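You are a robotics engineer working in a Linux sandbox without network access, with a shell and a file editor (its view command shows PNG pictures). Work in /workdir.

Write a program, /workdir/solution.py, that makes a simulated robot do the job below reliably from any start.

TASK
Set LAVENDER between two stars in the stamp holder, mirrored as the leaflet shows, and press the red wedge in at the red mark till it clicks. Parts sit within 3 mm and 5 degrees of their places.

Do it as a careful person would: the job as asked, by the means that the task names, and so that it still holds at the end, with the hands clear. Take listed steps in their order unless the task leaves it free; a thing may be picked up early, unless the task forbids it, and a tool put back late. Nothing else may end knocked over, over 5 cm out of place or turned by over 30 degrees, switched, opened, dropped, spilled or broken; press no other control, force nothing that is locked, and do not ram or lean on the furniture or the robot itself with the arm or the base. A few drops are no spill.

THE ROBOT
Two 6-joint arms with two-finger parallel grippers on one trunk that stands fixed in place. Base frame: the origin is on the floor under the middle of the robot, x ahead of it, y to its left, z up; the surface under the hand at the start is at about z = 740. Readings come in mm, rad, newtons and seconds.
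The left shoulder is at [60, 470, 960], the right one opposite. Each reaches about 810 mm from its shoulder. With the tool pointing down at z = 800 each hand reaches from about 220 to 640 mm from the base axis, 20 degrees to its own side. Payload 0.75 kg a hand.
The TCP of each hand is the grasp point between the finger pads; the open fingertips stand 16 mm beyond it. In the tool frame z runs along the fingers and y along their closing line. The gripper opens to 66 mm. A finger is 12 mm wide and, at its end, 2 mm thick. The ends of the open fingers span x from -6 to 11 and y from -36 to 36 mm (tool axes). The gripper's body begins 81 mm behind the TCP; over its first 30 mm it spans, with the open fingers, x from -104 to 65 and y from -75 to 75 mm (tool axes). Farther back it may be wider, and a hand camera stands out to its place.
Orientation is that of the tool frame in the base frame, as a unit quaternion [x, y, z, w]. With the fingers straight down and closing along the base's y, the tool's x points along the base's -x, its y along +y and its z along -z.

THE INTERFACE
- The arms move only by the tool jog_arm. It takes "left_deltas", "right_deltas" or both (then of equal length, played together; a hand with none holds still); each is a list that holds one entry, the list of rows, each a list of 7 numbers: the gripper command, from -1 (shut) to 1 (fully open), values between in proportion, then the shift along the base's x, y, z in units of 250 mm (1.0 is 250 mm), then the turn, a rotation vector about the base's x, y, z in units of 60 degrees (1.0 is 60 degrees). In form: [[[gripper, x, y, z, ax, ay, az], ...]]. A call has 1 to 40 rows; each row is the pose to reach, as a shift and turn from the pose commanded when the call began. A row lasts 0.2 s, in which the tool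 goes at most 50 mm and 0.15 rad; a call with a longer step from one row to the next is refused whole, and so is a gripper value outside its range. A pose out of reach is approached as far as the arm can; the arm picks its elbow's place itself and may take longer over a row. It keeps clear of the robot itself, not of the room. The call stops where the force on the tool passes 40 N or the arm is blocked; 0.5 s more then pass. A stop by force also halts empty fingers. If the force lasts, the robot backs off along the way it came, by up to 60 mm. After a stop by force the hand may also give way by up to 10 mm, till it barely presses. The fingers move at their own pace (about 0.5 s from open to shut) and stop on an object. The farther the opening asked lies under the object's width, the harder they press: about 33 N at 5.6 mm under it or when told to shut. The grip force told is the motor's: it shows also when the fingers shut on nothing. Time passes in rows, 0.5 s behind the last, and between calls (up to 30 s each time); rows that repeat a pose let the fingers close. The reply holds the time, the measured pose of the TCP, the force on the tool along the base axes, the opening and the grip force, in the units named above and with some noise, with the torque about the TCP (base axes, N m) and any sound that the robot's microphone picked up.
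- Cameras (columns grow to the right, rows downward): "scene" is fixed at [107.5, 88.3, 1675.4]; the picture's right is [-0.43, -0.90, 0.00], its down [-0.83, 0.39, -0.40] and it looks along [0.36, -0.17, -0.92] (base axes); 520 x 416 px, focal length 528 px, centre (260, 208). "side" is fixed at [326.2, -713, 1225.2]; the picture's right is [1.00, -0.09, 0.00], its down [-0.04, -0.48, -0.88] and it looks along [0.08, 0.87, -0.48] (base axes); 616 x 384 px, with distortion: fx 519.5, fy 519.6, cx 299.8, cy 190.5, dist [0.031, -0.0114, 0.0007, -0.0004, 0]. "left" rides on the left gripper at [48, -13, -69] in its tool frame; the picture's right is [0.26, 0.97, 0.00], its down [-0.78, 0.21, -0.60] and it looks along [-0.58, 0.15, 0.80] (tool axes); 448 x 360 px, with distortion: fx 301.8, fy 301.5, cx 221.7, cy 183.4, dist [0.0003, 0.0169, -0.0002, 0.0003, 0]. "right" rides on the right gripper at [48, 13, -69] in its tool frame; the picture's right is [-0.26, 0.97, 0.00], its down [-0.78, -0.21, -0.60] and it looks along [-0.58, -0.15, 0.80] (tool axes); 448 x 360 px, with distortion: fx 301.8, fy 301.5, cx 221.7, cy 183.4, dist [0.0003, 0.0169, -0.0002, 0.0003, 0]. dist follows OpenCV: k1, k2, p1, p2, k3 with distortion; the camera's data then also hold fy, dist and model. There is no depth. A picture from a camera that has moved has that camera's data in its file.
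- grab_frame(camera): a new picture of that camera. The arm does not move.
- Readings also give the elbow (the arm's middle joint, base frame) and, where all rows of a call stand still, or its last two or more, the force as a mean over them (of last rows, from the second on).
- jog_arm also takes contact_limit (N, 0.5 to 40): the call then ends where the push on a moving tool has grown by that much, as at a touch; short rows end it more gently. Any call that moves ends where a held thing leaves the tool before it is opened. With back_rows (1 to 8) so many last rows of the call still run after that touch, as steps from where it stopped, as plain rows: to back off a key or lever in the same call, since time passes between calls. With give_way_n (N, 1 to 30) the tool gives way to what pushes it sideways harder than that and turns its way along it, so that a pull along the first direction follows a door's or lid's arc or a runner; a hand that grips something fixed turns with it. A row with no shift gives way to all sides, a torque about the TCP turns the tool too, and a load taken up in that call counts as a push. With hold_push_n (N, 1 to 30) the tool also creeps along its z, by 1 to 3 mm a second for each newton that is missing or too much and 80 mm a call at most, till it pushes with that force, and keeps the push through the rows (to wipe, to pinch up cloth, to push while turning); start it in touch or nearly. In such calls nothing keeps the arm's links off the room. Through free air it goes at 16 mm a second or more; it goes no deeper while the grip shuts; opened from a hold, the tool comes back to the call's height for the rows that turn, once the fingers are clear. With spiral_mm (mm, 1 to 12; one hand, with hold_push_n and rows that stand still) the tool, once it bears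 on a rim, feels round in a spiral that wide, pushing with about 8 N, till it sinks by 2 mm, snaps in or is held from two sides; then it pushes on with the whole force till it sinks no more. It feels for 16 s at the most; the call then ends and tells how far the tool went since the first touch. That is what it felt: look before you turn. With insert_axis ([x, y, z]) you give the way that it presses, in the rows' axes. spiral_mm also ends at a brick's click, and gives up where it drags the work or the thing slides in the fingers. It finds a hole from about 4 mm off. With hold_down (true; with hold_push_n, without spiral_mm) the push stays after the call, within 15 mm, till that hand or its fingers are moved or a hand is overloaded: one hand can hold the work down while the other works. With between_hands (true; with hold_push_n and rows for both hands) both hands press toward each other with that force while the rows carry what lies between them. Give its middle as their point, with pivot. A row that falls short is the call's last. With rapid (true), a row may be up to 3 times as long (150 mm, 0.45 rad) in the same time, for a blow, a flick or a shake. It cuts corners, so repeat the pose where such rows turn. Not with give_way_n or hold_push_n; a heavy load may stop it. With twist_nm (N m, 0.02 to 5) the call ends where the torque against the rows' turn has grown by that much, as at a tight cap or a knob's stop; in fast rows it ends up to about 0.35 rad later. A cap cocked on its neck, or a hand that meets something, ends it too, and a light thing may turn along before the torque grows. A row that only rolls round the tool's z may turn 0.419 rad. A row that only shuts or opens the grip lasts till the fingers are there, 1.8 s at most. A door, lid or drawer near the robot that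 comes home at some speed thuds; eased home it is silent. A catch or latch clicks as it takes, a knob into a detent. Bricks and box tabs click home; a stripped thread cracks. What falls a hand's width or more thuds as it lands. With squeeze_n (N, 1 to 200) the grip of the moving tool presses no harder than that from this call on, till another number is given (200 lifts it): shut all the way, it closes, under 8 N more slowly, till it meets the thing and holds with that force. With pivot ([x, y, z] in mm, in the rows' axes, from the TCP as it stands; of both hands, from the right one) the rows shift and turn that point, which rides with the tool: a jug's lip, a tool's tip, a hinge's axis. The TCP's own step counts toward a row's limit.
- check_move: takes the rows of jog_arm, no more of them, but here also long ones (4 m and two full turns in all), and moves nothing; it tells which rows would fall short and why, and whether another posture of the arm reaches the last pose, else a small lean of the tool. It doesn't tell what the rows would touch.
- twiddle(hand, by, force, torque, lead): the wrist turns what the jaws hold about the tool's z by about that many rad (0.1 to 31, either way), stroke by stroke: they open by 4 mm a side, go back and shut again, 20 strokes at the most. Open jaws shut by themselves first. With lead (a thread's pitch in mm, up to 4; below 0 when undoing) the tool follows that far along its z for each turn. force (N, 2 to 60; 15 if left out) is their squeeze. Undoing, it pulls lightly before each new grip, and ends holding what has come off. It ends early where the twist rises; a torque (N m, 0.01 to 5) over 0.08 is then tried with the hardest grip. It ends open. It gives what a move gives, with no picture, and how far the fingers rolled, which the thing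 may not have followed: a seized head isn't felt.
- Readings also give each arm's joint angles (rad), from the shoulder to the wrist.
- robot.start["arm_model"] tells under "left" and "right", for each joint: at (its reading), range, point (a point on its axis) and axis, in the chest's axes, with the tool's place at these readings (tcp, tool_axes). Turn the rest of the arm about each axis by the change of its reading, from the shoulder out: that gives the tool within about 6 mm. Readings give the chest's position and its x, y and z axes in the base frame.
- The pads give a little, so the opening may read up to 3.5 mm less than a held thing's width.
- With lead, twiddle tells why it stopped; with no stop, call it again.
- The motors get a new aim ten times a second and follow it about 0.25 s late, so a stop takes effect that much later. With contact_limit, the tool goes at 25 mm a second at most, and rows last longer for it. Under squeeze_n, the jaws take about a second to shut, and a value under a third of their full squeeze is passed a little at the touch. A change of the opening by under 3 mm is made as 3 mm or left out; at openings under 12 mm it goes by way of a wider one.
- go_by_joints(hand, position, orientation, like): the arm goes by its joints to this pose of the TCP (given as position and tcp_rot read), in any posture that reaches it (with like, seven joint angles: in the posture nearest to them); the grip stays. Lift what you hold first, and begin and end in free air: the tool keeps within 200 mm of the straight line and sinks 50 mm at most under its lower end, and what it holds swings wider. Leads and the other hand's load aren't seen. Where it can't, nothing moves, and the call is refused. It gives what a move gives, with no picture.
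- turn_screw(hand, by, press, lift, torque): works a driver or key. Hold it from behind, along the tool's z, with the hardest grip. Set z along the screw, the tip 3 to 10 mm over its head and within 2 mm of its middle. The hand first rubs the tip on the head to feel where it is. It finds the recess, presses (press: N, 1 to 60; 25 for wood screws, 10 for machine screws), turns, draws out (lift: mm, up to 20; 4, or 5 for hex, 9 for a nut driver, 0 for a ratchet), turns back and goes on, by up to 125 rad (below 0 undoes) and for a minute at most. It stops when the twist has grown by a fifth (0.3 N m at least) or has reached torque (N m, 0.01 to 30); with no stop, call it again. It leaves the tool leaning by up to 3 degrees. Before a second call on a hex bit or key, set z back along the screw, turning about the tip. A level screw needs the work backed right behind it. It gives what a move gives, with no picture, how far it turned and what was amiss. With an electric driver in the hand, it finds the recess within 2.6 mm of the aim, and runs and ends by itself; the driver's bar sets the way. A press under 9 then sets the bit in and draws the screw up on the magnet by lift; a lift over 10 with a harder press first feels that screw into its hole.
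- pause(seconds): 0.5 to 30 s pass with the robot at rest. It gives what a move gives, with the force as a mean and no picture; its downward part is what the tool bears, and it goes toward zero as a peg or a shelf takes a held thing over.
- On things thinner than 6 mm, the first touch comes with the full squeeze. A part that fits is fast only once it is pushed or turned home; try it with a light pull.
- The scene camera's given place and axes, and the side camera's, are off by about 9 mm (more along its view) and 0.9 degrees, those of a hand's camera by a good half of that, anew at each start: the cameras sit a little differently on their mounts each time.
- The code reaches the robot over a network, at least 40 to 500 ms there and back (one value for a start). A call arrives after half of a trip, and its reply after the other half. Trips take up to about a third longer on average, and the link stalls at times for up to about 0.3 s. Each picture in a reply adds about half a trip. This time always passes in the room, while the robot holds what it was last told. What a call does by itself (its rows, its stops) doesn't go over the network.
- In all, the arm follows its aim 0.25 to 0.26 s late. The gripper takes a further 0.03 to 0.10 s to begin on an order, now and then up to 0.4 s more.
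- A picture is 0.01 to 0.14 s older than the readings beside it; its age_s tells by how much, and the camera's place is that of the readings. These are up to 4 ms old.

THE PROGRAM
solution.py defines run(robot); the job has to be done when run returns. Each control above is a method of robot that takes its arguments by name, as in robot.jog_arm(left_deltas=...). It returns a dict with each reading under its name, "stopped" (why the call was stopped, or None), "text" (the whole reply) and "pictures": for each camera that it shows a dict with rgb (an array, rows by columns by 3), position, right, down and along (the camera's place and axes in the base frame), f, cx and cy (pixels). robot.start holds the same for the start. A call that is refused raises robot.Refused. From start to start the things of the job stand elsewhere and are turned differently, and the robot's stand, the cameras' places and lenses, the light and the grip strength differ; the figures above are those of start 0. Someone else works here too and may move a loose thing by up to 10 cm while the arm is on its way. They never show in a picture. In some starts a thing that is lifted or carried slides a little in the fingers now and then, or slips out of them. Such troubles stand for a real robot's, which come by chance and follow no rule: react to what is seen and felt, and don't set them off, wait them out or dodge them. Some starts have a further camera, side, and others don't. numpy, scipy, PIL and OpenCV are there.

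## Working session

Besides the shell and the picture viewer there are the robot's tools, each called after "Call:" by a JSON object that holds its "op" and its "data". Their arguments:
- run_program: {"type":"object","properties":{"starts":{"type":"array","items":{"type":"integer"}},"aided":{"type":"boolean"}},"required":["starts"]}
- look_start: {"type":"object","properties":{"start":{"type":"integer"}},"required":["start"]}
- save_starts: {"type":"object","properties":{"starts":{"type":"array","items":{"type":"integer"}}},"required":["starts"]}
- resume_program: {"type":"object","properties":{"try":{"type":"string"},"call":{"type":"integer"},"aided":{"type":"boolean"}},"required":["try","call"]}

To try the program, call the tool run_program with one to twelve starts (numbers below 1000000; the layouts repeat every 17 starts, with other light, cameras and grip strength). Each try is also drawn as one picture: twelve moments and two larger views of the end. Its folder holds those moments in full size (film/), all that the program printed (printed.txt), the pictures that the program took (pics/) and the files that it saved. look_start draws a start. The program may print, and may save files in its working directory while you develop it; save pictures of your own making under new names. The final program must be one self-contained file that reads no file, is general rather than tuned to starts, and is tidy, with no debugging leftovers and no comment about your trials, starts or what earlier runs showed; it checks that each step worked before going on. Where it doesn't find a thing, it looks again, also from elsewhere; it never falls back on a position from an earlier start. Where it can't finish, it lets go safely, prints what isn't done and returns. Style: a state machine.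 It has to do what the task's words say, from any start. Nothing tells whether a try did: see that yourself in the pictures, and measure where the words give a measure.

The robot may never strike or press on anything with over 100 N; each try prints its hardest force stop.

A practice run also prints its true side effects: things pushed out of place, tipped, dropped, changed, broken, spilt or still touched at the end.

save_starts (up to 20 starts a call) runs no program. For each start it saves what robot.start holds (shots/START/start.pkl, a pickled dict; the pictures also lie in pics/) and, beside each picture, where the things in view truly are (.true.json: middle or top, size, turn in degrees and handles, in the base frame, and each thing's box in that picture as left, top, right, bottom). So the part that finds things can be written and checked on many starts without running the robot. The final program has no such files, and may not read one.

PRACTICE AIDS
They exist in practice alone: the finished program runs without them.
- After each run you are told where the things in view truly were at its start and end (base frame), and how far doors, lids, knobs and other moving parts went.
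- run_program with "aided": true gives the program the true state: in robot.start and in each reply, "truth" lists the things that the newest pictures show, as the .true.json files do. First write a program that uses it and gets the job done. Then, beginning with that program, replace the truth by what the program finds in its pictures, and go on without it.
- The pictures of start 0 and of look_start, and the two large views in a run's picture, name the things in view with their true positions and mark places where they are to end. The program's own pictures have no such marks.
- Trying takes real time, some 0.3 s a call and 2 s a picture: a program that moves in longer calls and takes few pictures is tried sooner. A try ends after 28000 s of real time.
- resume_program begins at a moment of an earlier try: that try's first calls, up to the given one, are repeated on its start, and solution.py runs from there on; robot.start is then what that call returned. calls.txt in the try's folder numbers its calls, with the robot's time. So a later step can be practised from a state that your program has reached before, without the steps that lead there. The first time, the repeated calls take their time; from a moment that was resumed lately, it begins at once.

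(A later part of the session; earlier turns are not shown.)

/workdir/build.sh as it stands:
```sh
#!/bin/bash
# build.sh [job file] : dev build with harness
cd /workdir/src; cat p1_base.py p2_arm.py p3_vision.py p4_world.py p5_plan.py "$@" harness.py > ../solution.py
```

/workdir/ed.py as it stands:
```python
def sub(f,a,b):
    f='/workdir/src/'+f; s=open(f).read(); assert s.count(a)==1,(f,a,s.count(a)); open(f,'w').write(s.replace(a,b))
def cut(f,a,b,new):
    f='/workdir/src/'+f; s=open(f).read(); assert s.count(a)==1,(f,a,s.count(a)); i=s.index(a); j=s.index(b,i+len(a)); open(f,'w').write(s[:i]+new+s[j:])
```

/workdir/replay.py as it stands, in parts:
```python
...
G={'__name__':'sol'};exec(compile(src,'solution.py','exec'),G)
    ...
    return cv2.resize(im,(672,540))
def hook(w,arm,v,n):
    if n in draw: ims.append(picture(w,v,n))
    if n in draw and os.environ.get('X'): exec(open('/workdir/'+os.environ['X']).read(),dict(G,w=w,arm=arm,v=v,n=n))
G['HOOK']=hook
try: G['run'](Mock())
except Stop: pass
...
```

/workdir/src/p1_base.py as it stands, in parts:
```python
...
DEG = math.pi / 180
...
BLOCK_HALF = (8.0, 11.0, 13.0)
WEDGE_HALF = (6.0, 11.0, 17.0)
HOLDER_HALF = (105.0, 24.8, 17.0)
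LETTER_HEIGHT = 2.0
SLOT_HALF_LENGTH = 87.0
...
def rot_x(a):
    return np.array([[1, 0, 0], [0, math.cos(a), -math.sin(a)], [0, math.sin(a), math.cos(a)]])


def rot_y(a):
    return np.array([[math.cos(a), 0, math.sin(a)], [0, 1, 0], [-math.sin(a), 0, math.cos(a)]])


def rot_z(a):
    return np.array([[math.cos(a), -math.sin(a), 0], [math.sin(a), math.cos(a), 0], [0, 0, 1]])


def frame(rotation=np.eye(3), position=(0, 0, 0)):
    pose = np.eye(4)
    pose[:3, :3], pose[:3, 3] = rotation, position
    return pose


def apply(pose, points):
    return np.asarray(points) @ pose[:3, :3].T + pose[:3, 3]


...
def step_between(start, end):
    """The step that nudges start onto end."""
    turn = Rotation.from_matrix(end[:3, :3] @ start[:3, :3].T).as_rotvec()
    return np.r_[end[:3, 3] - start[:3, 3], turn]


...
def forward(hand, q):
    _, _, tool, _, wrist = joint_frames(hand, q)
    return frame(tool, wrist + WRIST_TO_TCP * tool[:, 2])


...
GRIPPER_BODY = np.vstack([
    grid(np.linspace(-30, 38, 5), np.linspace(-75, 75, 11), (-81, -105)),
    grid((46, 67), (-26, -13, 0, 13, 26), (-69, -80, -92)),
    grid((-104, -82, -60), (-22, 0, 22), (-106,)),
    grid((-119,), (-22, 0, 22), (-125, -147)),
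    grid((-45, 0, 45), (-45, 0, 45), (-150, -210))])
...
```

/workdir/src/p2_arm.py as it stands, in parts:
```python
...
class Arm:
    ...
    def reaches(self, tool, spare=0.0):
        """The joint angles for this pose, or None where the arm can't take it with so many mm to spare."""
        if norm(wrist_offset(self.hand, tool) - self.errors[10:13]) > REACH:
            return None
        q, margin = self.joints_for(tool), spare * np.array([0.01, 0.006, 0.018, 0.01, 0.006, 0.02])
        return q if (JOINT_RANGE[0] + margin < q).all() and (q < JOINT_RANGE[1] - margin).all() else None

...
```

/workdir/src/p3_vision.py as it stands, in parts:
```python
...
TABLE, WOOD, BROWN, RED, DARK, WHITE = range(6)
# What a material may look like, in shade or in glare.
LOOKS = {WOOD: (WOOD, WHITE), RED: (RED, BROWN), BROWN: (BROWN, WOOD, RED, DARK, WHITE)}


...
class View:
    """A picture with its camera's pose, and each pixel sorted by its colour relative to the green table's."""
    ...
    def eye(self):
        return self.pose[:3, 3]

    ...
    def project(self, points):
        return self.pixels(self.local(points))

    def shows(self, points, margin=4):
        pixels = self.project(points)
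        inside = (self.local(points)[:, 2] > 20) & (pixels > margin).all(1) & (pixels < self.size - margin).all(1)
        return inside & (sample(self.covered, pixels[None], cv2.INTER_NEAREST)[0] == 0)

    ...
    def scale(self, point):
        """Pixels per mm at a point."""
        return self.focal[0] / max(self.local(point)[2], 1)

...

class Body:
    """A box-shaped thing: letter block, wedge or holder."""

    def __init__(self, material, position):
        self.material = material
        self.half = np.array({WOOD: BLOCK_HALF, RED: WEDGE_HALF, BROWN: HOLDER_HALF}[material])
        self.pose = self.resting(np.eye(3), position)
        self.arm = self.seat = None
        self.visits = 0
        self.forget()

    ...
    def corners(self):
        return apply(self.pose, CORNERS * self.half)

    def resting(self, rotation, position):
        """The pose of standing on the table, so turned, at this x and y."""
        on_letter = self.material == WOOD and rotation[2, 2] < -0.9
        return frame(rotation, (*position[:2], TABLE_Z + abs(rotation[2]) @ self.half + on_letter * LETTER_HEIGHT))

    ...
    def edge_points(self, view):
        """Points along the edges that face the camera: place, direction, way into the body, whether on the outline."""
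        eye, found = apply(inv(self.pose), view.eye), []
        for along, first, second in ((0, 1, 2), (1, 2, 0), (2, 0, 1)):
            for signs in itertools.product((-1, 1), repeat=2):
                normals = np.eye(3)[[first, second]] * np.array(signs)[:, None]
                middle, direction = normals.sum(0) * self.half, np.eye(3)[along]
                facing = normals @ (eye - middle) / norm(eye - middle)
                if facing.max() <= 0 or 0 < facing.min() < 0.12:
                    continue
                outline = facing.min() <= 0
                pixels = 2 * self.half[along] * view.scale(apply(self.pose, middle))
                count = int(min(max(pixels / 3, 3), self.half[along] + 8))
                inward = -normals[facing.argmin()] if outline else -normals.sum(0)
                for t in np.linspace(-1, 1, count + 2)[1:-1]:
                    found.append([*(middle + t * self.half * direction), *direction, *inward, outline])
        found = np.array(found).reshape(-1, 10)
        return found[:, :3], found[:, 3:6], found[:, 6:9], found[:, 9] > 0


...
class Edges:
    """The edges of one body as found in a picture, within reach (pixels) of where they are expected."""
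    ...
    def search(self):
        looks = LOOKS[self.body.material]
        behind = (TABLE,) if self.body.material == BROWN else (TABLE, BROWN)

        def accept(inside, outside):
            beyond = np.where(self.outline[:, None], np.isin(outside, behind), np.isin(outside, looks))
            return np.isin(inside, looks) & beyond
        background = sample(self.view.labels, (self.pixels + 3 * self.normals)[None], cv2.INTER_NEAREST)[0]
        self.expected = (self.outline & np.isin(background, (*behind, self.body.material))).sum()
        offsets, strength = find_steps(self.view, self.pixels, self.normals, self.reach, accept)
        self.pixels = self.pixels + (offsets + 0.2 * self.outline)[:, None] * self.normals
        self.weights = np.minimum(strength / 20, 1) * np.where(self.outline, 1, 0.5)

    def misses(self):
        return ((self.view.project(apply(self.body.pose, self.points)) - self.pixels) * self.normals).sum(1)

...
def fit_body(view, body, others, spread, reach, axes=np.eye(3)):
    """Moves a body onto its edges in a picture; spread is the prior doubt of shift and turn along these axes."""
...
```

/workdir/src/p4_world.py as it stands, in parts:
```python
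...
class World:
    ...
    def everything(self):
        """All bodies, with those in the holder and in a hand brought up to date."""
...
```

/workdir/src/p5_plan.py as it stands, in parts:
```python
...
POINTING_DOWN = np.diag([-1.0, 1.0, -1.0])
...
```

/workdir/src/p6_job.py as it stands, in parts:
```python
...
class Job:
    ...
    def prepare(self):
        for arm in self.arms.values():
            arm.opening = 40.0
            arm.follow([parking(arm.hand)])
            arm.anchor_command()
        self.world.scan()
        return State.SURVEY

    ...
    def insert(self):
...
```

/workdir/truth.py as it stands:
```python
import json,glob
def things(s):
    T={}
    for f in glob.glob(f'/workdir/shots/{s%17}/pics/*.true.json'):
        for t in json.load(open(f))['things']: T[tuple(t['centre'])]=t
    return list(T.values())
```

```bash
cd /workdir; grep -n "W[01]\.[0-9]" runs/013_start5/dev.txt | tail -8 | cut -c1-120; python3 - <<'E'
import pickle,numpy as np,cv2,os
os.chdir('/tmp');exec(open('/workdir/src/p1_base.py').read())
np.set_printoptions(precision=2,suppress=True,linewidth=200)
for run,idx in (('013_start0',(225,239)),('013_start5',(520,535))):
    log=pickle.load(open(f'/workdir/runs/{run}/log.pkl','rb'))
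    for i in idx:
        o=log[i][2];T=frame(Rotation.from_quat(o['left_tcp_rot']).as_matrix(),o['left_position'])
        P=apply(T,GRIPPER_BODY); print(T[:3,3],'x',T[:3,0],'z',T[:3,2],'wrist',T[:3,3]-200*T[:3,2],'minx',P[P[:,0].argmin()],o['left_elbow'])
log=pickle.load(open('/workdir/runs/013_start5/log.pkl','rb'))
ims=[cv2.imdecode(p['rgb'],1)[...,::-1] for i,(n,k,o) in enumerate(log) if n=='grab_frame' and i>629 and k['camera']!='scene' for p in o['pictures'].values()]
print(len(ims))
out=[]
for im in ims[:6]:
    m=(im[...,2].astype(int)-im[...,1]>70); ys,xs=np.nonzero(m); 
    n,l,st,c=cv2.connectedComponentsWithStats(m.astype(np.uint8)); j=1+st[1:,4].argmax(); cx,cy=c[j]
    out.append(cv2.resize(cv2.getRectSubPix(np.ascontiguousarray(im),(130,130),(cx,cy)),(520,520),interpolation=cv2.INTER_CUBIC))
while len(out)<6: out.append(out[0]*0)
cv2.imwrite('/workdir/v/a.png',np.vstack([np.hstack(out[:3]),np.hstack(out[3:])]))
E
```

```text
238:  look 368 right corr [-0.1 -0.1  0.1] [-0. -0. -0.] sup H1.0 T1.0 W0.3 n 6 held 0.99
359:  look 591 left corr [-1.1  0.4 -1.3] [-0.1  0.   0.2] sup H1.0 W0.4 *0.8 n 6 held 0.92
361:  look 594 left corr [ 0.  -0.2  0.1] [-0.1 -0.2 -0. ] sup H1.0 W0.5 *0.9 n 6 held 0.97
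365:  look 600 left corr [ 0.5 -0.8  0.3] [ 0.2  0.1 -0.1] sup H1.0 W0.5 *1.0 P0.9 n 6 
373:  look 605 left corr [ 1.   0.9 -0.5] [ 0.   0.1 -0.1] sup H1.0 W0.5 *1.0 n 6 
376:  look 613 left corr [-0.1 -0.   0.2] [-0.   0.1 -0. ] sup H1.0 W0.7 n 5 held 1.00
386:  look 628 left corr [ 0.1 -0.1  0. ] [-0.  0.  0.] sup H1.0 W0.5 P1.0 n 5 
394:  look 633 left corr [-0.6  0.6  0.2] [-0.1  0.1 -0.1] sup H1.0 T1.0 W0.4 n 5 
[282.8   4.5 784.3] x [ 0.93 -0.02  0.38] z [ 0.38  0.   -0.93] wrist [207.03   3.94 969.39] minx [116.67 -15.9  875.08] [134.0, 236.9, 1143.9]
[283.5   5.9 783.8] x [ 0.93 -0.02  0.38] z [ 0.38  0.   -0.93] wrist [207.73   5.34 968.89] minx [117.37 -14.5  874.58] [133.9, 237.0, 1144.0]
[321.4  10.3 778.2] x [ 0.92 -0.03  0.39] z [ 0.39  0.03 -0.92] wrist [243.     4.83 962.11] minx [154.02 -12.61 866.02] [153.2, 234.9, 1132.0]
[318.8  13.2 779.2] x [ 0.92 -0.02  0.39] z [ 0.39  0.03 -0.92] wrist [241.48   7.63 963.57] minx [151.98 -10.03 868.01] [152.0, 235.9, 1135.1]
7
```

View /workdir/v/a.png

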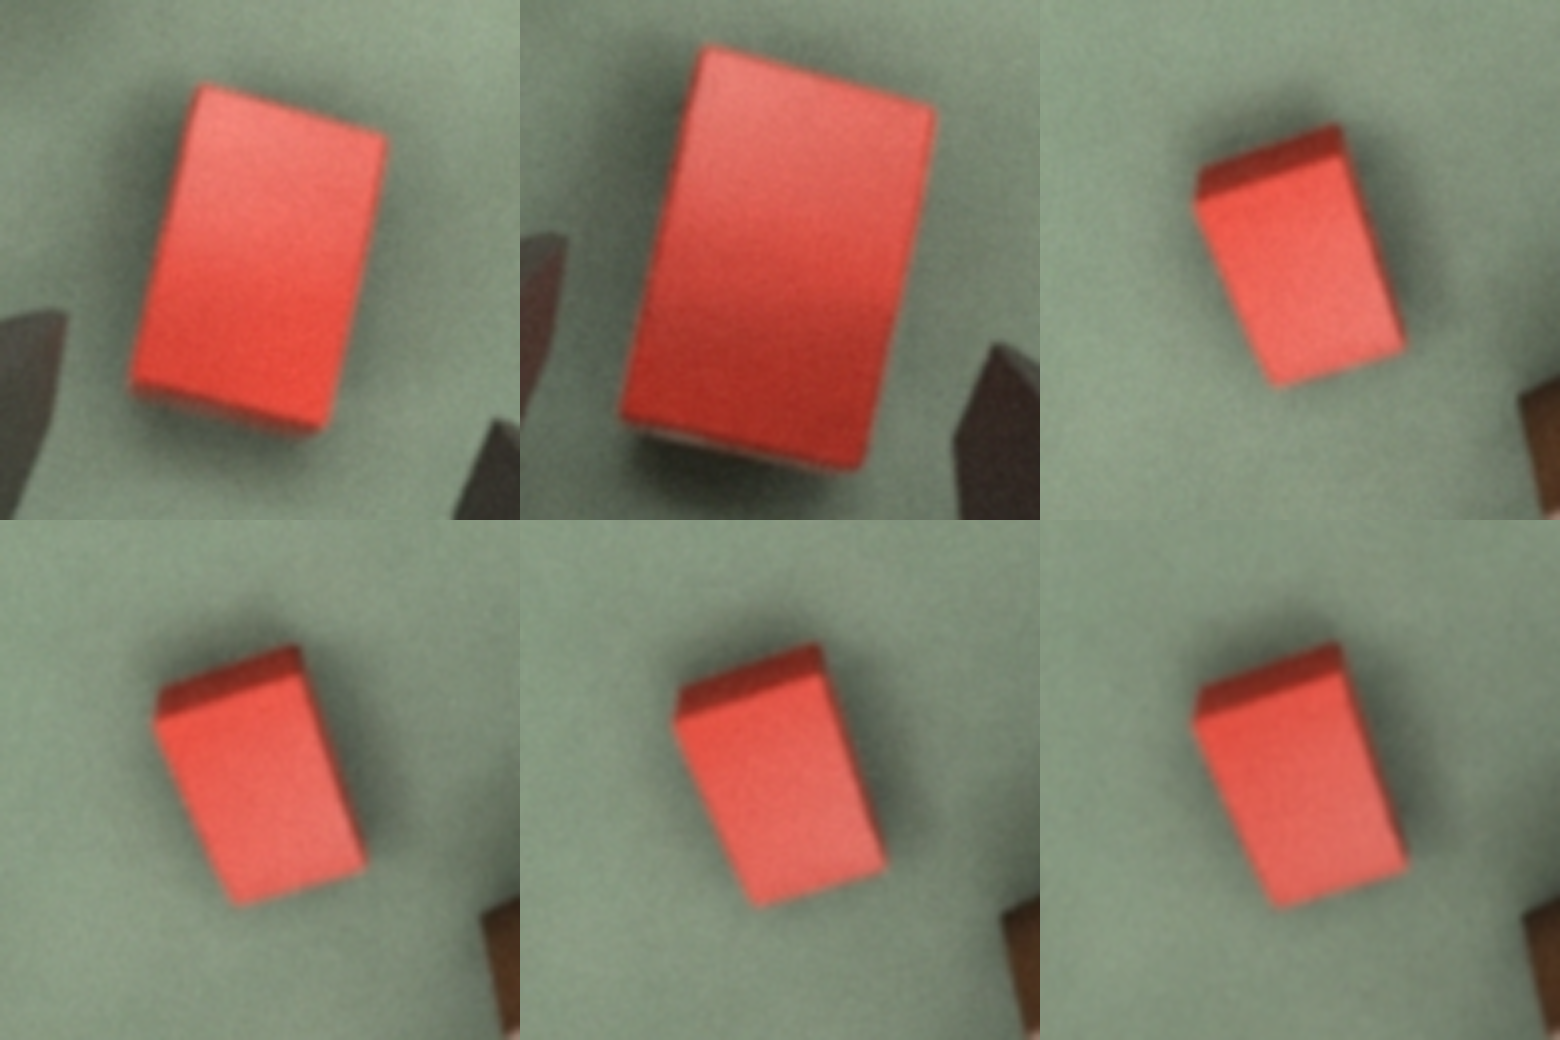

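```bash
cd /workdir; cat > wv.py <<'E'
import pickle,numpy as np,cv2,os,glob,sys
os.chdir('/tmp')
for f in ('p1_base','p2_arm','p3_vision'): exec(open(f'/workdir/src/{f}.py').read())
PAL=np.array([[80,160,80],[120,210,240],[30,70,130],[0,0,255],[40,40,40],[255,255,255]],np.uint8)
out=[]
for run in sys.argv[1:]:
    log=pickle.load(open(glob.glob(f'/workdir/runs/{run}')[0]+'/log.pkl','rb'))
    got=[]
    for i,(n,k,o) in enumerate(log):
        if n!='grab_frame' or k['camera']=='scene': continue
        p=list(o['pictures'].values())[0]; rgb=cv2.imdecode(p['rgb'],1); im=rgb[...,::-1]
        m=(im[...,2].astype(int)-im[...,1]>50)&(im[...,2]>2.0*im[...,1].astype(int)-40)
        c_,l,st,c=cv2.connectedComponentsWithStats(m.astype(np.uint8))
        if c_<2: continue
        j=1+st[1:,4].argmax()
        if st[j,4]<900 or st[j,4]>9000 or st[j,0]<3 or st[j,1]<3 or st[j,0]+st[j,2]>445: continue
        v=View(dict(p,rgb=rgb))
        if (v.labels[l==j]==RED).mean()<0.7: continue
        cx,cy=c[j]; s=int(max(st[j,2:4])*1.4)
        f=lambda a,mode:cv2.resize(cv2.getRectSubPix(np.ascontiguousarray(a),(s,s),(float(int(cx)),float(int(cy)))),(190,190),interpolation=mode)
        a=f(im,cv2.INTER_CUBIC); cv2.putText(a,str(i),(2,14),0,.5,(255,255,255))
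        got.append(np.vstack([a,f(PAL[v.labels],cv2.INTER_NEAREST)]))
    got=[got[int(t)] for t in np.linspace(0,len(got)-1,9)]
    out.append(np.hstack(got))
cv2.imwrite('/workdir/v/a.png',np.vstack(out))
E
python3 wv.py 013_start5 013_start0 011_start1
```

```text
(no output)
```

View /workdir/v/a.png

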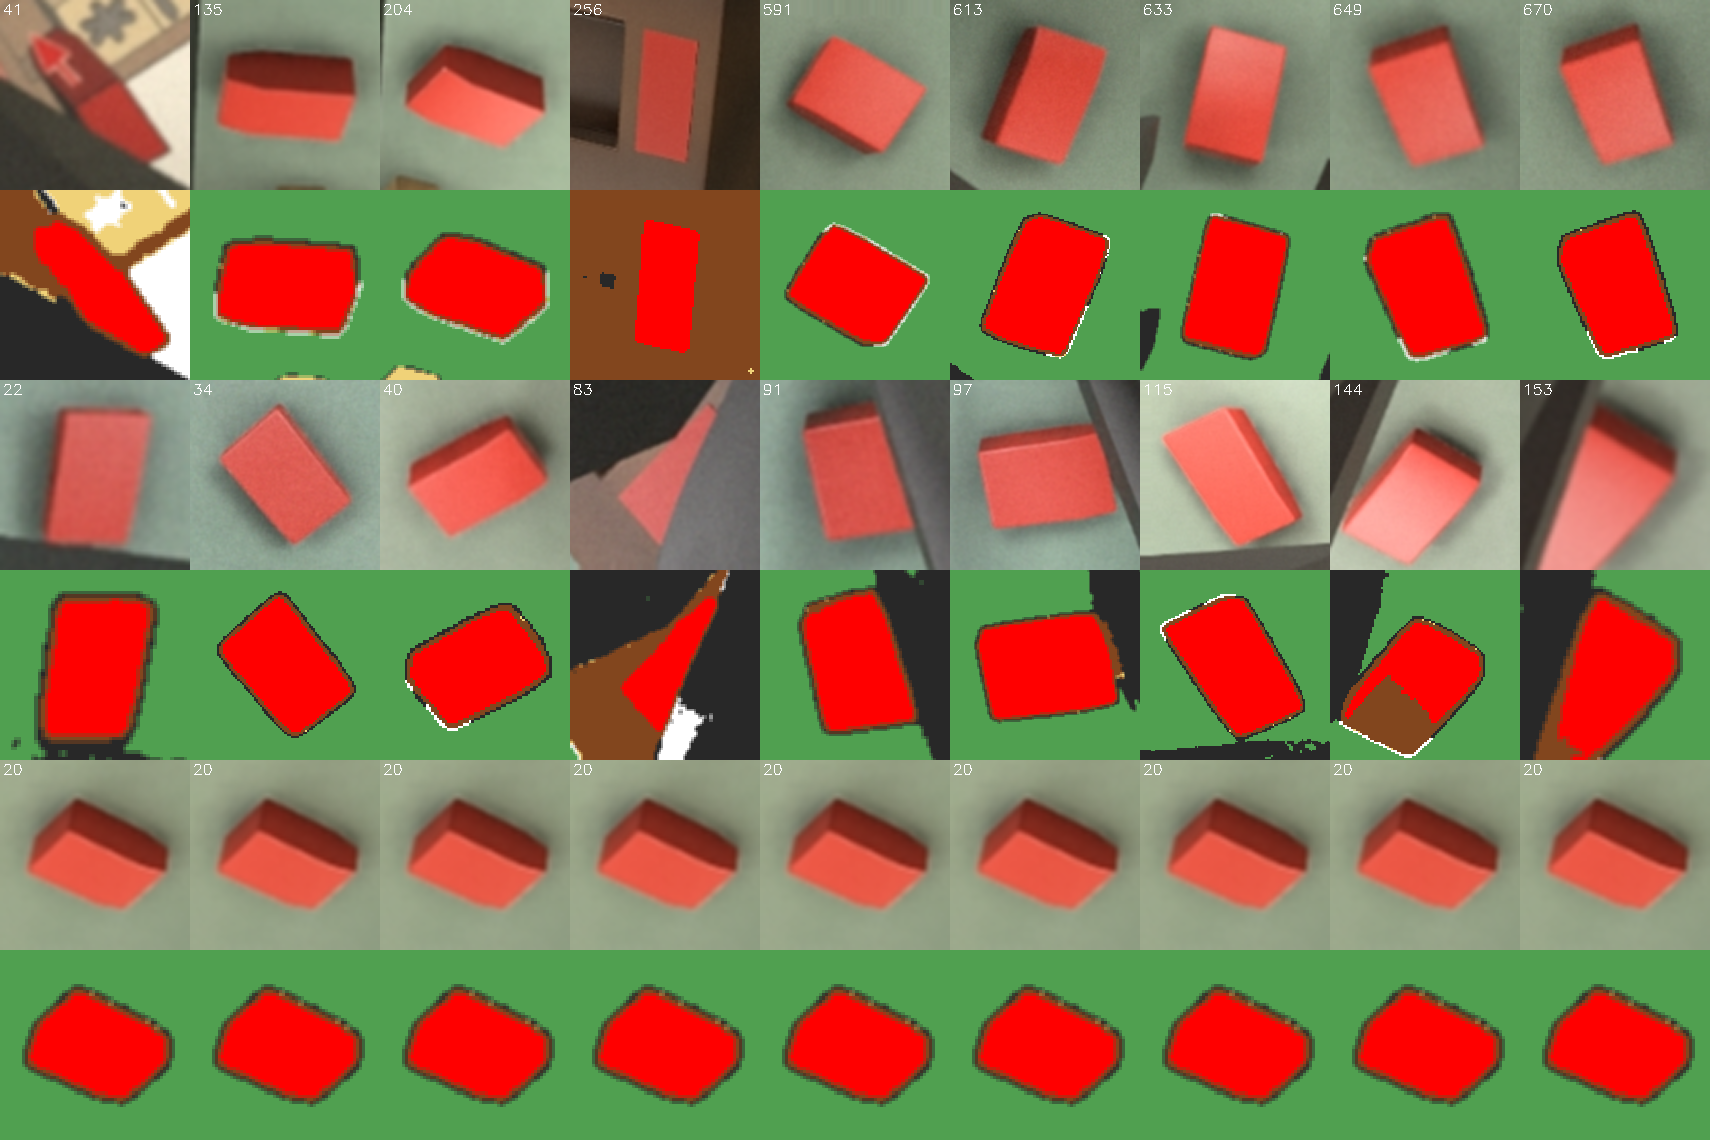

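```bash
cd /workdir; cat > wv2.py <<'E'
import pickle,numpy as np,cv2,os,glob,sys
out=[]
for run,idx in (('013_start5',(135,204,41)),('011_start1',(20,)),('013_start0',(144,115))):
    log=pickle.load(open(glob.glob(f'/workdir/runs/{run}')[0]+'/log.pkl','rb'))
    for i in idx:
        p=list(log[i][2]['pictures'].values())[0]; im=cv2.imdecode(p['rgb'],1)[...,::-1]
        m=(im[...,2].astype(int)-im[...,1]>50)&(im[...,2]>2.0*im[...,1].astype(int)-40)
        c_,l,st,c=cv2.connectedComponentsWithStats(m.astype(np.uint8)); j=1+st[1:,4].argmax()
        cx,cy=c[j]; s=int(max(st[j,2:4])*(1.3 if i!=41 else 3))
        out.append(cv2.resize(cv2.getRectSubPix(np.ascontiguousarray(im),(s,s),(float(int(cx)),float(int(cy)))),(480,480),interpolation=cv2.INTER_CUBIC))
cv2.imwrite('/workdir/v/a.png',np.vstack([np.hstack(out[:3]),np.hstack(out[3:])]))
E
python3 wv2.py; python3 -c "
from truth import *
for s in range(17):
    for t in things(s):
        if 'wedge' in t['name']: print(s,{k:v for k,v in t.items() if k not in ('name','box')})
"
```

```text
0 {'centre': [340.0, -51.0, 746.0], 'size': [12.0, 22.0, 34.0], 'yaw': 31.0, 'tilt': 90, 'foot_top_z': [740.0, 752.0]}
1 {'centre': [545.0, 86.0, 746.0], 'size': [12.0, 22.0, 34.0], 'yaw': -9.0, 'tilt': 90, 'foot_top_z': [740.0, 752.0]}
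2 {'centre': [332.0, -14.0, 746.0], 'size': [12.0, 22.0, 34.0], 'yaw': -178.0, 'tilt': 90, 'foot_top_z': [740.0, 752.0]}
3 {'centre': [436.0, -9.0, 746.0], 'size': [12.0, 22.0, 34.0], 'yaw': 84.0, 'tilt': 90, 'foot_top_z': [740.0, 752.0]}
4 {'centre': [374.0, 31.0, 746.0], 'size': [12.0, 22.0, 34.0], 'yaw': 148.0, 'tilt': 90, 'foot_top_z': [740.0, 752.0]}
5 {'centre': [453.0, 12.0, 746.0], 'size': [12.0, 22.0, 34.0], 'yaw': -15.0, 'tilt': 90, 'foot_top_z': [740.0, 752.0]}
6 {'centre': [456.0, 30.0, 746.0], 'size': [12.0, 22.0, 34.0], 'yaw': 118.0, 'tilt': 90, 'foot_top_z': [740.0, 752.0]}
7 {'centre': [533.0, -46.0, 746.0], 'size': [12.0, 22.0, 34.0], 'yaw': 25.0, 'tilt': 90, 'foot_top_z': [740.0, 752.0]}
8 {'centre': [375.0, 35.0, 746.0], 'size': [12.0, 22.0, 34.0], 'yaw': -67.0, 'tilt': 90, 'foot_top_z': [740.0, 752.0]}
9 {'centre': [462.0, -100.0, 746.0], 'size': [12.0, 22.0, 34.0], 'yaw': -121.0, 'tilt': 90, 'foot_top_z': [740.0, 752.0]}
10 {'centre': [454.0, 196.0, 746.0], 'size': [12.0, 22.0, 34.0], 'yaw': 178.0, 'tilt': 90, 'foot_top_z': [740.0, 752.0]}
11 {'centre': [433.0, -29.0, 757.0], 'size': [12.0, 22.0, 34.0], 'yaw': -64.0, 'tilt': 0, 'foot_top_z': [740.0, 774.0]}
12 {'centre': [384.0, 51.0, 746.0], 'size': [12.0, 22.0, 34.0], 'yaw': 46.0, 'tilt': 90, 'foot_top_z': [740.0, 752.0]}
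13 {'centre': [478.0, 28.0, 757.0], 'size': [12.0, 22.0, 34.0], 'yaw': -39.0, 'tilt': 0, 'foot_top_z': [740.0, 774.0]}
14 {'centre': [441.0, 23.0, 746.0], 'size': [12.0, 22.0, 34.0], 'yaw': -38.0, 'tilt': 90, 'foot_top_z': [740.0, 752.0]}
15 {'centre': [507.0, -200.0, 746.0], 'size': [12.0, 22.0, 34.0], 'yaw': -155.0, 'tilt': 90, 'foot_top_z': [740.0, 752.0]}
16 {'centre': [391.0, 231.0, 746.0], 'size': [12.0, 22.0, 34.0], 'yaw': 94.0, 'tilt': 90, 'foot_top_z': [740.0, 752.0]}
```

View /workdir/v/a.png

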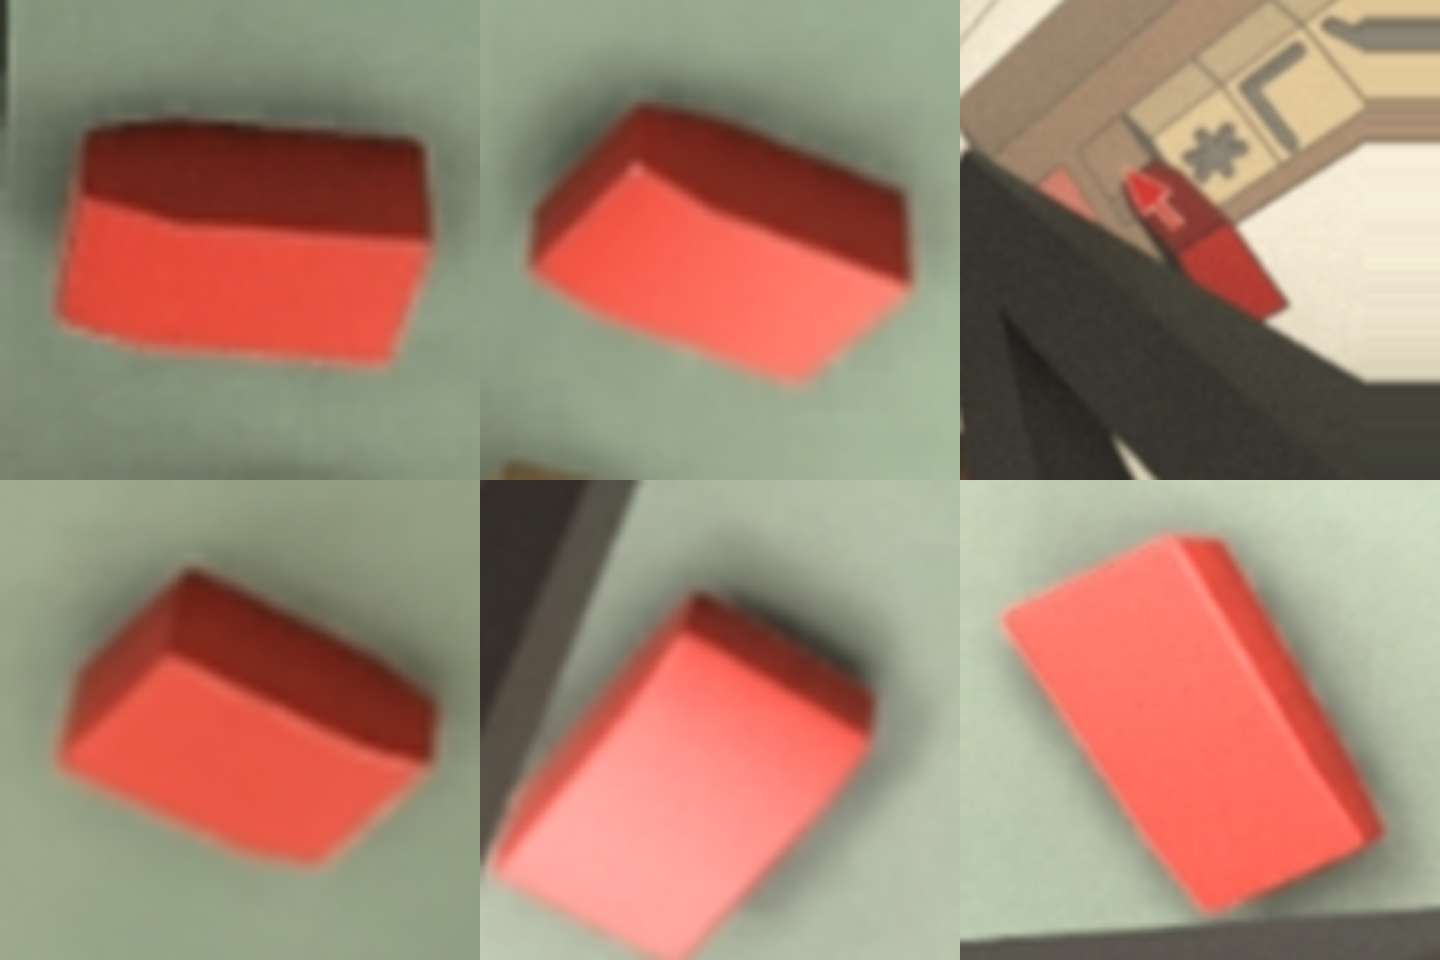

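```bash
cd /workdir; cat > dumpw.py <<'E'
"""dumpw.py RUN: pickles views that show the wedge, using the run's own program"""
import sys,pickle
sys.argv+=['old']
src=open('/workdir/replay.py').read().replace("G['HOOK']=hook","""D=[]
def hook(w,arm,v,n):
    for b in w.everything():
        if b.material==3 and b.posed and v.shows(b.corners()).all() and v.scale(b.position)>1.0: D.append((n,dict(v.__dict__,supports=None),b.pose))
G['HOOK']=hook""")
exec(src)
pickle.dump(D,open('/tmp/w_'+sys.argv[1]+'.pkl','wb')); print(len(D))
E
(time python3 dumpw.py 013_start5) 2>&1 | tail -5 & python3 dumpw.py 013_start0; wait
python3 - <<'E'
import sys; sys.path.insert(0,'/workdir')
from ed import *
sub('p1_base.py','WEDGE_HALF = (6.0, 11.0, 17.0)\n','WEDGE_HALF = (6.0, 11.0, 17.0)\nWEDGE_TAPER = (2.0, 9.0)\n')
cut('p3_vision.py','class Body:','        self.arm = self.seat = None','''def prism_edges(half, taper=None):
    """A box's edges as (start, end, normal, normal); a taper (inset, length) thins its lower end along x."""
    x, y, z = half
    right = [(x - taper[0], -z), (x, taper[1] - z), (x, z)] if taper else [(x, -z), (x, z)]
    ring = np.array([(x, 0, z) for x, z in right] + [(-x, 0, z) for x, z in right[::-1]])
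    sides = np.cross((0, 1, 0), np.roll(ring, -1, 0) - ring)
    sides /= norm(sides, axis=1, keepdims=True)
    ends = np.array([(0, -1.0, 0), (0, 1.0, 0)])
    across = [(*(corner + y * ends), sides[i - 1], sides[i]) for i, corner in enumerate(ring)]
    around = [(ring[i - 1] + y * end, ring[i] + y * end, sides[i - 1], end) for i in range(len(ring)) for end in ends]
    return np.array(across + around)


SHAPES = {WOOD: prism_edges(BLOCK_HALF), RED: prism_edges(WEDGE_HALF, WEDGE_TAPER), BROWN: prism_edges(HOLDER_HALF)}


class Body:
    """A letter block, the wedge or the holder."""

    def __init__(self, material, position):
        self.material, self.shape = material, SHAPES[material]
        self.half = self.shape[:, 0].max(0)
        self.pose = self.resting(np.eye(3), position)
''')
cut('p3_vision.py','        eye, found = apply(inv(self.pose), view.eye), []','        found = np.array(found)','''        eye, found = apply(inv(self.pose), view.eye), []
        for edge in self.shape:
            middle, way, normals = edge[:2].mean(0), edge[1] - edge[0], edge[2:]
            facing = normals @ (eye - middle) / norm(eye - middle)
            outline, length = facing.min() <= 0, norm(way)
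            if facing.max() <= 0 or not (outline or (facing.min() > 0.12 and normals[0] @ normals[1] < 0.9)):
                continue
            count = int(min(max(length * view.scale(apply(self.pose, middle)) / 3, 3), length / 2 + 8))
            inward = -normals[facing.argmin()] if outline else -normals.sum(0)
            found += [[*(edge[0] + way * i / (count + 1)), *(way / length), *inward, outline]
                      for i in range(1, count + 1)]
''')
E
cat > wf.py <<'E'
import pickle,numpy as np,cv2,os,glob,sys
os.chdir('/tmp')
for f in ('p1_base','p2_arm','p3_vision'): exec(open(f'/workdir/src/{f}.py').read())
np.set_printoptions(precision=2,suppress=True,linewidth=200)
def load(run):
    out=[]
    for n,d,pose in pickle.load(open(f'/tmp/w_{run}.pkl','rb')):
        v=View.__new__(View); v.__dict__.update(d); out.append((n,v,pose))
    return out
def score(v,pose,shape):
    b=Body(RED,(0,0)); b.shape=shape; b.pose=pose
    fit_body(v,b,[],(1.5,1.5,1.0,.02,.02,.06),5)
    e=Edges(v,b,[],4); m=e.misses(); ok=e.weights>0
    return np.where(ok,np.exp(-0.5*(m/0.7)**2),0)[e.outline].mean(), b.pose, e
if __name__=='__main__':
  for run in ('013_start5','013_start0'):
    D=load(run)
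    good=[]
    for n,v,pose in D:
        s=[score(v,pose@frame(t),SHAPES[RED])[0] for t in (np.eye(3),rot_x(np.pi))]
        d=apply(inv(pose),v.eye); d/=norm(d)
        print(run,n,'scale %.1f'%v.scale(pose[:3,3]),d,np.array(s))
        if abs(d[1])>0.4: good.append((v,pose@frame((np.eye(3),rot_x(np.pi))[np.argmax(s)])))
    good=good[:10]
    for ins in (1.5,2,2.5,3):
        print(ins,np.array([np.mean([score(v,p,prism_edges(WEDGE_HALF,(ins,L)))[0] for v,p in good]) for L in (7,8,9,10,11,12)]))
E
python3 wf.py
```

```text
Not done: the left arm was stopped: out of reach
3
14

real	0m27.362s
user	0m26.803s
sys	0m0.360s
013_start5 14 scale 1.0 [-0.65 -0.75  0.12] [0.64 0.43]
013_start5 127 scale 1.3 [-0.52  0.84 -0.13] [0.85 0.76]
013_start5 130 scale 1.4 [-0.45  0.88 -0.15] [0.86 0.65]
013_start5 135 scale 1.3 [-0.53  0.84 -0.14] [0.89 0.74]
013_start5 138 scale 1.4 [-0.59  0.15  0.79] [0.73 0.71]
013_start5 144 scale 1.4 [-0.58  0.16  0.8 ] [0.79 0.77]
013_start5 204 scale 1.3 [-0.55  0.71 -0.44] [0.94 0.73]
013_start5 207 scale 1.5 [-0.47  0.75 -0.47] [0.93 0.65]
013_start5 591 scale 1.9 [-0.91 -0.32 -0.28] [0.5  0.55]
013_start5 605 scale 2.0 [-0.88 -0.48  0.05] [0.54 0.53]
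013_start5 613 scale 1.9 [-0.88 -0.47  0.08] [0.55 0.51]
013_start5 628 scale 1.8 [-0.89 -0.31 -0.35] [0.57 0.56]
013_start5 633 scale 2.2 [-0.96 -0.08  0.28] [0.47 0.3 ]
013_start5 636 scale 2.7 [-0.97 -0.11  0.22] [0.49 0.34]
1.5 [0.76 0.78 0.77 0.79 0.77 0.79]
2 [0.78 0.78 0.78 0.8  0.78 0.78]
2.5 [0.77 0.78 0.78 0.77 0.76 0.77]
3 [0.76 0.76 0.75 0.75 0.75 0.74]
013_start0 14 scale 1.0 [-0.64  0.55  0.53] [0.77 0.8 ]
013_start0 34 scale 1.7 [-0.98  0.18 -0.12] [0.5  0.66]
013_start0 40 scale 1.3 [-0.8   0.51  0.31] [0.6  0.69]
1.5 [0.73 0.73 0.75 0.71 0.7  0.73]
2 [0.72 0.75 0.74 0.72 0.74 0.77]
2.5 [0.8  0.78 0.79 0.74 0.8  0.82]
3 [0.82 0.77 0.82 0.8  0.76 0.78]
```

```bash
cd /workdir; cat > wf2.py <<'E'
exec(open('/workdir/wf.py').read().split("if __name__")[0])
out=[]
for run,idx in (('013_start5',(135,207,613,636)),('013_start0',(34,40))):
    for n,v,pose in load(run):
        if n not in idx: continue
        s,p,e=max([score(v,pose@frame(t),prism_edges(WEDGE_HALF,(2,10))) for t in (np.eye(3),rot_x(np.pi))],key=lambda t:t[0])
        c=v.project(p[:3,3]).round(); r=int(24*v.scale(p[:3,3])); k=500/(2*r)
        im=cv2.resize(v.rgb[int(c[1])-r:int(c[1])+r,int(c[0])-r:int(c[0])+r,::-1].astype(np.uint8),(500,500),interpolation=cv2.INTER_CUBIC)
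        f=lambda q:tuple(int(x) for x in (q-c+r+0.5)*k)
        for q,w,pp in zip(e.pixels,e.weights,v.project(apply(p,e.points))):
            cv2.circle(im,f(pp),2,(255,255,0),-1)
            if w>0: cv2.circle(im,f(q),3,(0,255,255),1)
        print(n,s,(e.weights>0)[e.outline].mean(),np.median(e.misses()[e.outline&(e.weights>0)]),step_between(pose,p)[:3])
        out.append(im)
cv2.imwrite('/workdir/v/a.png',np.vstack([np.hstack(out[:3]),np.hstack(out[3:])]))
E
python3 wf2.py
```

```text
135 0.9029692640390357 0.9259259259259259 0.10031959456325051 [ 0.1   0.93 -0.59]
207 0.9502502797368998 0.9666666666666667 0.09631222612793316 [-0.37  1.39 -0.67]
613 0.543489498969127 0.6172839506172839 0.274514774054326 [ 0.2  -0.59 -1.31]
636 0.4529286441272437 0.5045045045045045 0.040411154605226256 [ 0.05 -0.26 -2.03]
34 0.630987335788631 0.6428571428571429 -0.011953753090557087 [0.17 0.04 0.07]
40 0.7033417286561559 0.9074074074074074 0.22973351103926354 [ 0.06 -0.57 -0.71]
```

View /workdir/v/a.png

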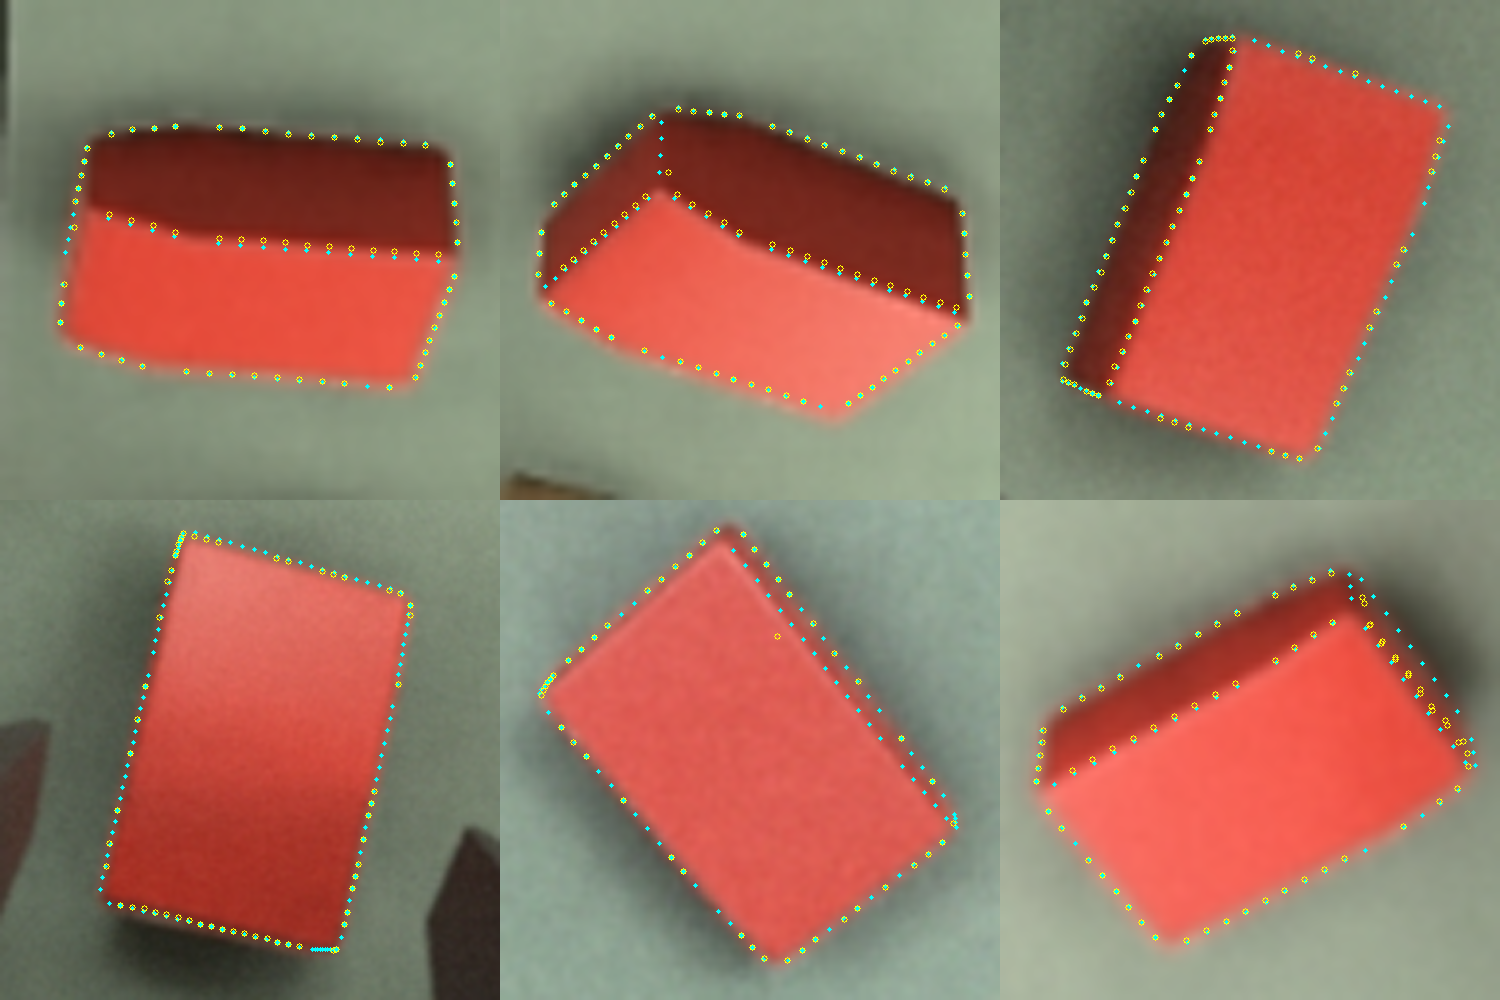

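```bash
cd /workdir; python3 - <<'E'
import sys; sys.path.insert(0,'/workdir')
from ed import *
sub('p1_base.py','WEDGE_TAPER = (2.0, 9.0)','WEDGE_TAPER = (2.0, 10.0)')
sub('p3_vision.py','''# What a material may look like, in shade or in glare.
LOOKS = {WOOD: (WOOD, WHITE), RED: (RED, BROWN), BROWN: (BROWN, WOOD, RED, DARK, WHITE)}
''','''# What a material may look like, in shade or in glare, and what may be seen next to it.
LOOKS = {WOOD: (WOOD, WHITE), RED: (RED, BROWN), BROWN: (BROWN, WOOD, RED, DARK, WHITE)}
BESIDE = {WOOD: (TABLE, BROWN, RED), RED: (TABLE, WOOD, BROWN, DARK, WHITE), BROWN: (TABLE,)}
''')
sub('p3_vision.py','''        looks = LOOKS[self.body.material]
        behind = (TABLE,) if self.body.material == BROWN else (TABLE, BROWN)

        def accept(inside, outside):
            beyond = np.where(self.outline[:, None], np.isin(outside, behind), np.isin(outside, looks))
''','''        looks, behind = LOOKS[self.body.material], BESIDE[self.body.material]

        def accept(inside, outside):
            beyond = np.where(self.outline[:, None], np.isin(outside, behind) & (inside != outside),
                              np.isin(outside, looks))
''')
E
cat > wf3.py <<'E'
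exec(open('/workdir/wf.py').read().split("if __name__")[0])
for run in ('013_start5','013_start0'):
    for n,v,pose in load(run):
        r=[score(v,pose@frame(t),SHAPES[RED]) for t in (np.eye(3),rot_x(np.pi))]
        d=apply(inv(pose),v.eye); d/=norm(d)
        q=[]
        for s,p,e in r:
            m=np.where(e.weights>0,e.misses(),2); q.append(np.mean(np.exp(-0.5*(m/0.6)**2)))
        q2=[]
        for s,p,e in r:
            m=e.misses(); q2.append(np.sqrt(np.sum(e.weights*np.minimum(m*m,4))/e.weights.sum()))
        print(run,n,'scale %.1f'%v.scale(pose[:3,3]),d,np.array([t[0] for t in r]),np.array(q),np.array(q2))
E
python3 wf3.py
```

```text
013_start5 14 scale 1.0 [-0.65 -0.75  0.12] [0.93 0.77] [0.82 0.74] [0.36 0.63]
013_start5 127 scale 1.3 [-0.52  0.84 -0.13] [0.97 0.77] [0.87 0.67] [0.28 0.72]
013_start5 130 scale 1.4 [-0.45  0.88 -0.15] [0.93 0.71] [0.8  0.58] [0.41 0.88]
013_start5 135 scale 1.3 [-0.53  0.84 -0.14] [0.97 0.77] [0.87 0.67] [0.29 0.74]
013_start5 138 scale 1.4 [-0.59  0.15  0.79] [0.87 0.8 ] [0.84 0.62] [0.59 0.75]
013_start5 144 scale 1.4 [-0.58  0.16  0.8 ] [0.94 0.86] [0.9  0.66] [0.3  0.53]
013_start5 204 scale 1.3 [-0.55  0.71 -0.44] [0.98 0.72] [0.84 0.53] [0.26 0.96]
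013_start5 207 scale 1.5 [-0.47  0.75 -0.47] [0.98 0.68] [0.81 0.47] [0.29 0.99]
013_start5 591 scale 1.9 [-0.91 -0.32 -0.28] [0.82 0.74] [0.69 0.62] [0.64 0.79]
013_start5 605 scale 2.0 [-0.88 -0.48  0.05] [0.86 0.76] [0.85 0.72] [0.38 0.68]
013_start5 613 scale 1.9 [-0.88 -0.47  0.08] [0.87 0.81] [0.86 0.74] [0.36 0.66]
013_start5 628 scale 1.8 [-0.89 -0.31 -0.35] [0.89 0.79] [0.74 0.65] [0.57 0.81]
013_start5 633 scale 2.2 [-0.96 -0.08  0.28] [0.85 0.62] [0.85 0.64] [0.41 1.08]
013_start5 636 scale 2.7 [-0.97 -0.11  0.22] [0.95 0.75] [0.93 0.74] [0.25 0.31]
013_start0 14 scale 1.0 [-0.64  0.55  0.53] [0.83 0.97] [0.62 0.82] [0.78 0.3 ]
013_start0 34 scale 1.7 [-0.98  0.18 -0.12] [0.94 0.98] [0.73 0.76] [0.28 0.18]
013_start0 40 scale 1.3 [-0.8   0.51  0.31] [0.72 0.8 ] [0.59 0.7 ] [0.93 0.75]
```

```bash
cd /workdir; cat > src/x3.py <<'E'
def run(robot):
    j = Job(robot); j.prepare()
    import re
    out = []
    for hand, sg in (('left', 1), ('right', -1)):
        arm = j.arms[hand]
        start = forward(hand, arm.command)
        for y in (-100, 0, 100, 200, 300, 470) if hand == 'left' else (0, 200):
            for z in (755, 800, 900):
                for yaw, pitch in ((180, -22), (180, 0), (0, 22), (0, 0), (90, 0), (0, 45), (135, -22)):
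                    R = rot_z(sg * yaw * DEG) @ POINTING_DOWN @ rot_y(pitch * DEG)
                    poses = [frame(R, (x, sg * y, z)) for x in range(480, 170, -8)]
                    poses = [p for p in poses if arm.reaches(p) is not None]
                    if not poses: continue
                    rows = [[1.0, *map(float, s[:3] / 250), *map(float, s[3:] / (60 * DEG))] for s in (step_between(start, p) for p in poses)]
                    try: t = robot.check_move(**{hand + '_deltas': [rows]})['text']
                    except robot.Refused as e: t = 'REFUSED ' + str(e)
                    out.append((hand, y, z, yaw, pitch, poses, t))
    pickle.dump(out, open('probe.pkl', 'wb'))
E
./build.sh p6_job.py x3.py
```

```text
(no output)
```

Call:
{"op": "run_program", "data": {"starts": [0]}}

```text
start 0: the program ran to its end; ended at 42 s after 155 calls; force stops 0; side effects: none; picture: runs/014_start0/film.png
truly, at the start (base frame, mm): stamp holder middle [530.0, 2.0, 757.0], turned -80.0 degrees; star block middle [438.0, -52.0, 754.0], turned 51.0 degrees; letter r block middle [620.0, -69.0, 754.0], turned 168.0 degrees; letter e block middle [473.0, -149.0, 754.0], turned 131.0 degrees; letter d block middle [305.0, 257.0, 754.0], turned 131.0 degrees; letter n block middle [359.0, -213.0, 754.0], turned 34.0 degrees; letter e block middle [407.0, 17.0, 754.0], turned 56.0 degrees; letter v block middle [349.0, 52.0, 754.0], turned -79.0 degrees; letter a block middle [522.0, 242.0, 754.0], turned 146.0 degrees; letter l block middle [355.0, -149.0, 754.0], turned 16.0 degrees; star block middle [433.0, 274.0, 754.0], turned 109.0 degrees; locking wedge middle [340.0, -51.0, 746.0], turned 31.0 degrees; letter t block middle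 [450.0, -195.0, 754.0], turned 2.0 degrees; letter p block middle [445.0, 100.0, 754.0], turned -81.0 degrees; letter m block middle [450.0, 195.0, 754.0], turned -173.0 degrees
truly, at the end (base frame, mm): stamp holder middle [530.0, 2.0, 757.0], turned -80.0 degrees; star block middle [438.0, -52.0, 754.0], turned 51.0 degrees; letter r block middle [620.0, -69.0, 754.0], turned 168.0 degrees; letter e block middle [473.0, -149.0, 754.0], turned 131.0 degrees; letter d block middle [305.0, 257.0, 754.0], turned 131.0 degrees; letter n block middle [359.0, -213.0, 754.0], turned 34.0 degrees; letter e block middle [407.0, 17.0, 754.0], turned 56.0 degrees; letter v block middle [349.0, 52.0, 754.0], turned -79.0 degrees; letter a block middle [522.0, 242.0, 754.0], turned 146.0 degrees; letter l block middle [355.0, -149.0, 754.0], turned 16.0 degrees; star block middle [433.0, 274.0, 754.0], turned 109.0 degrees; locking wedge middle [340.0, -51.0, 746.0], turned 31.0 degrees
```

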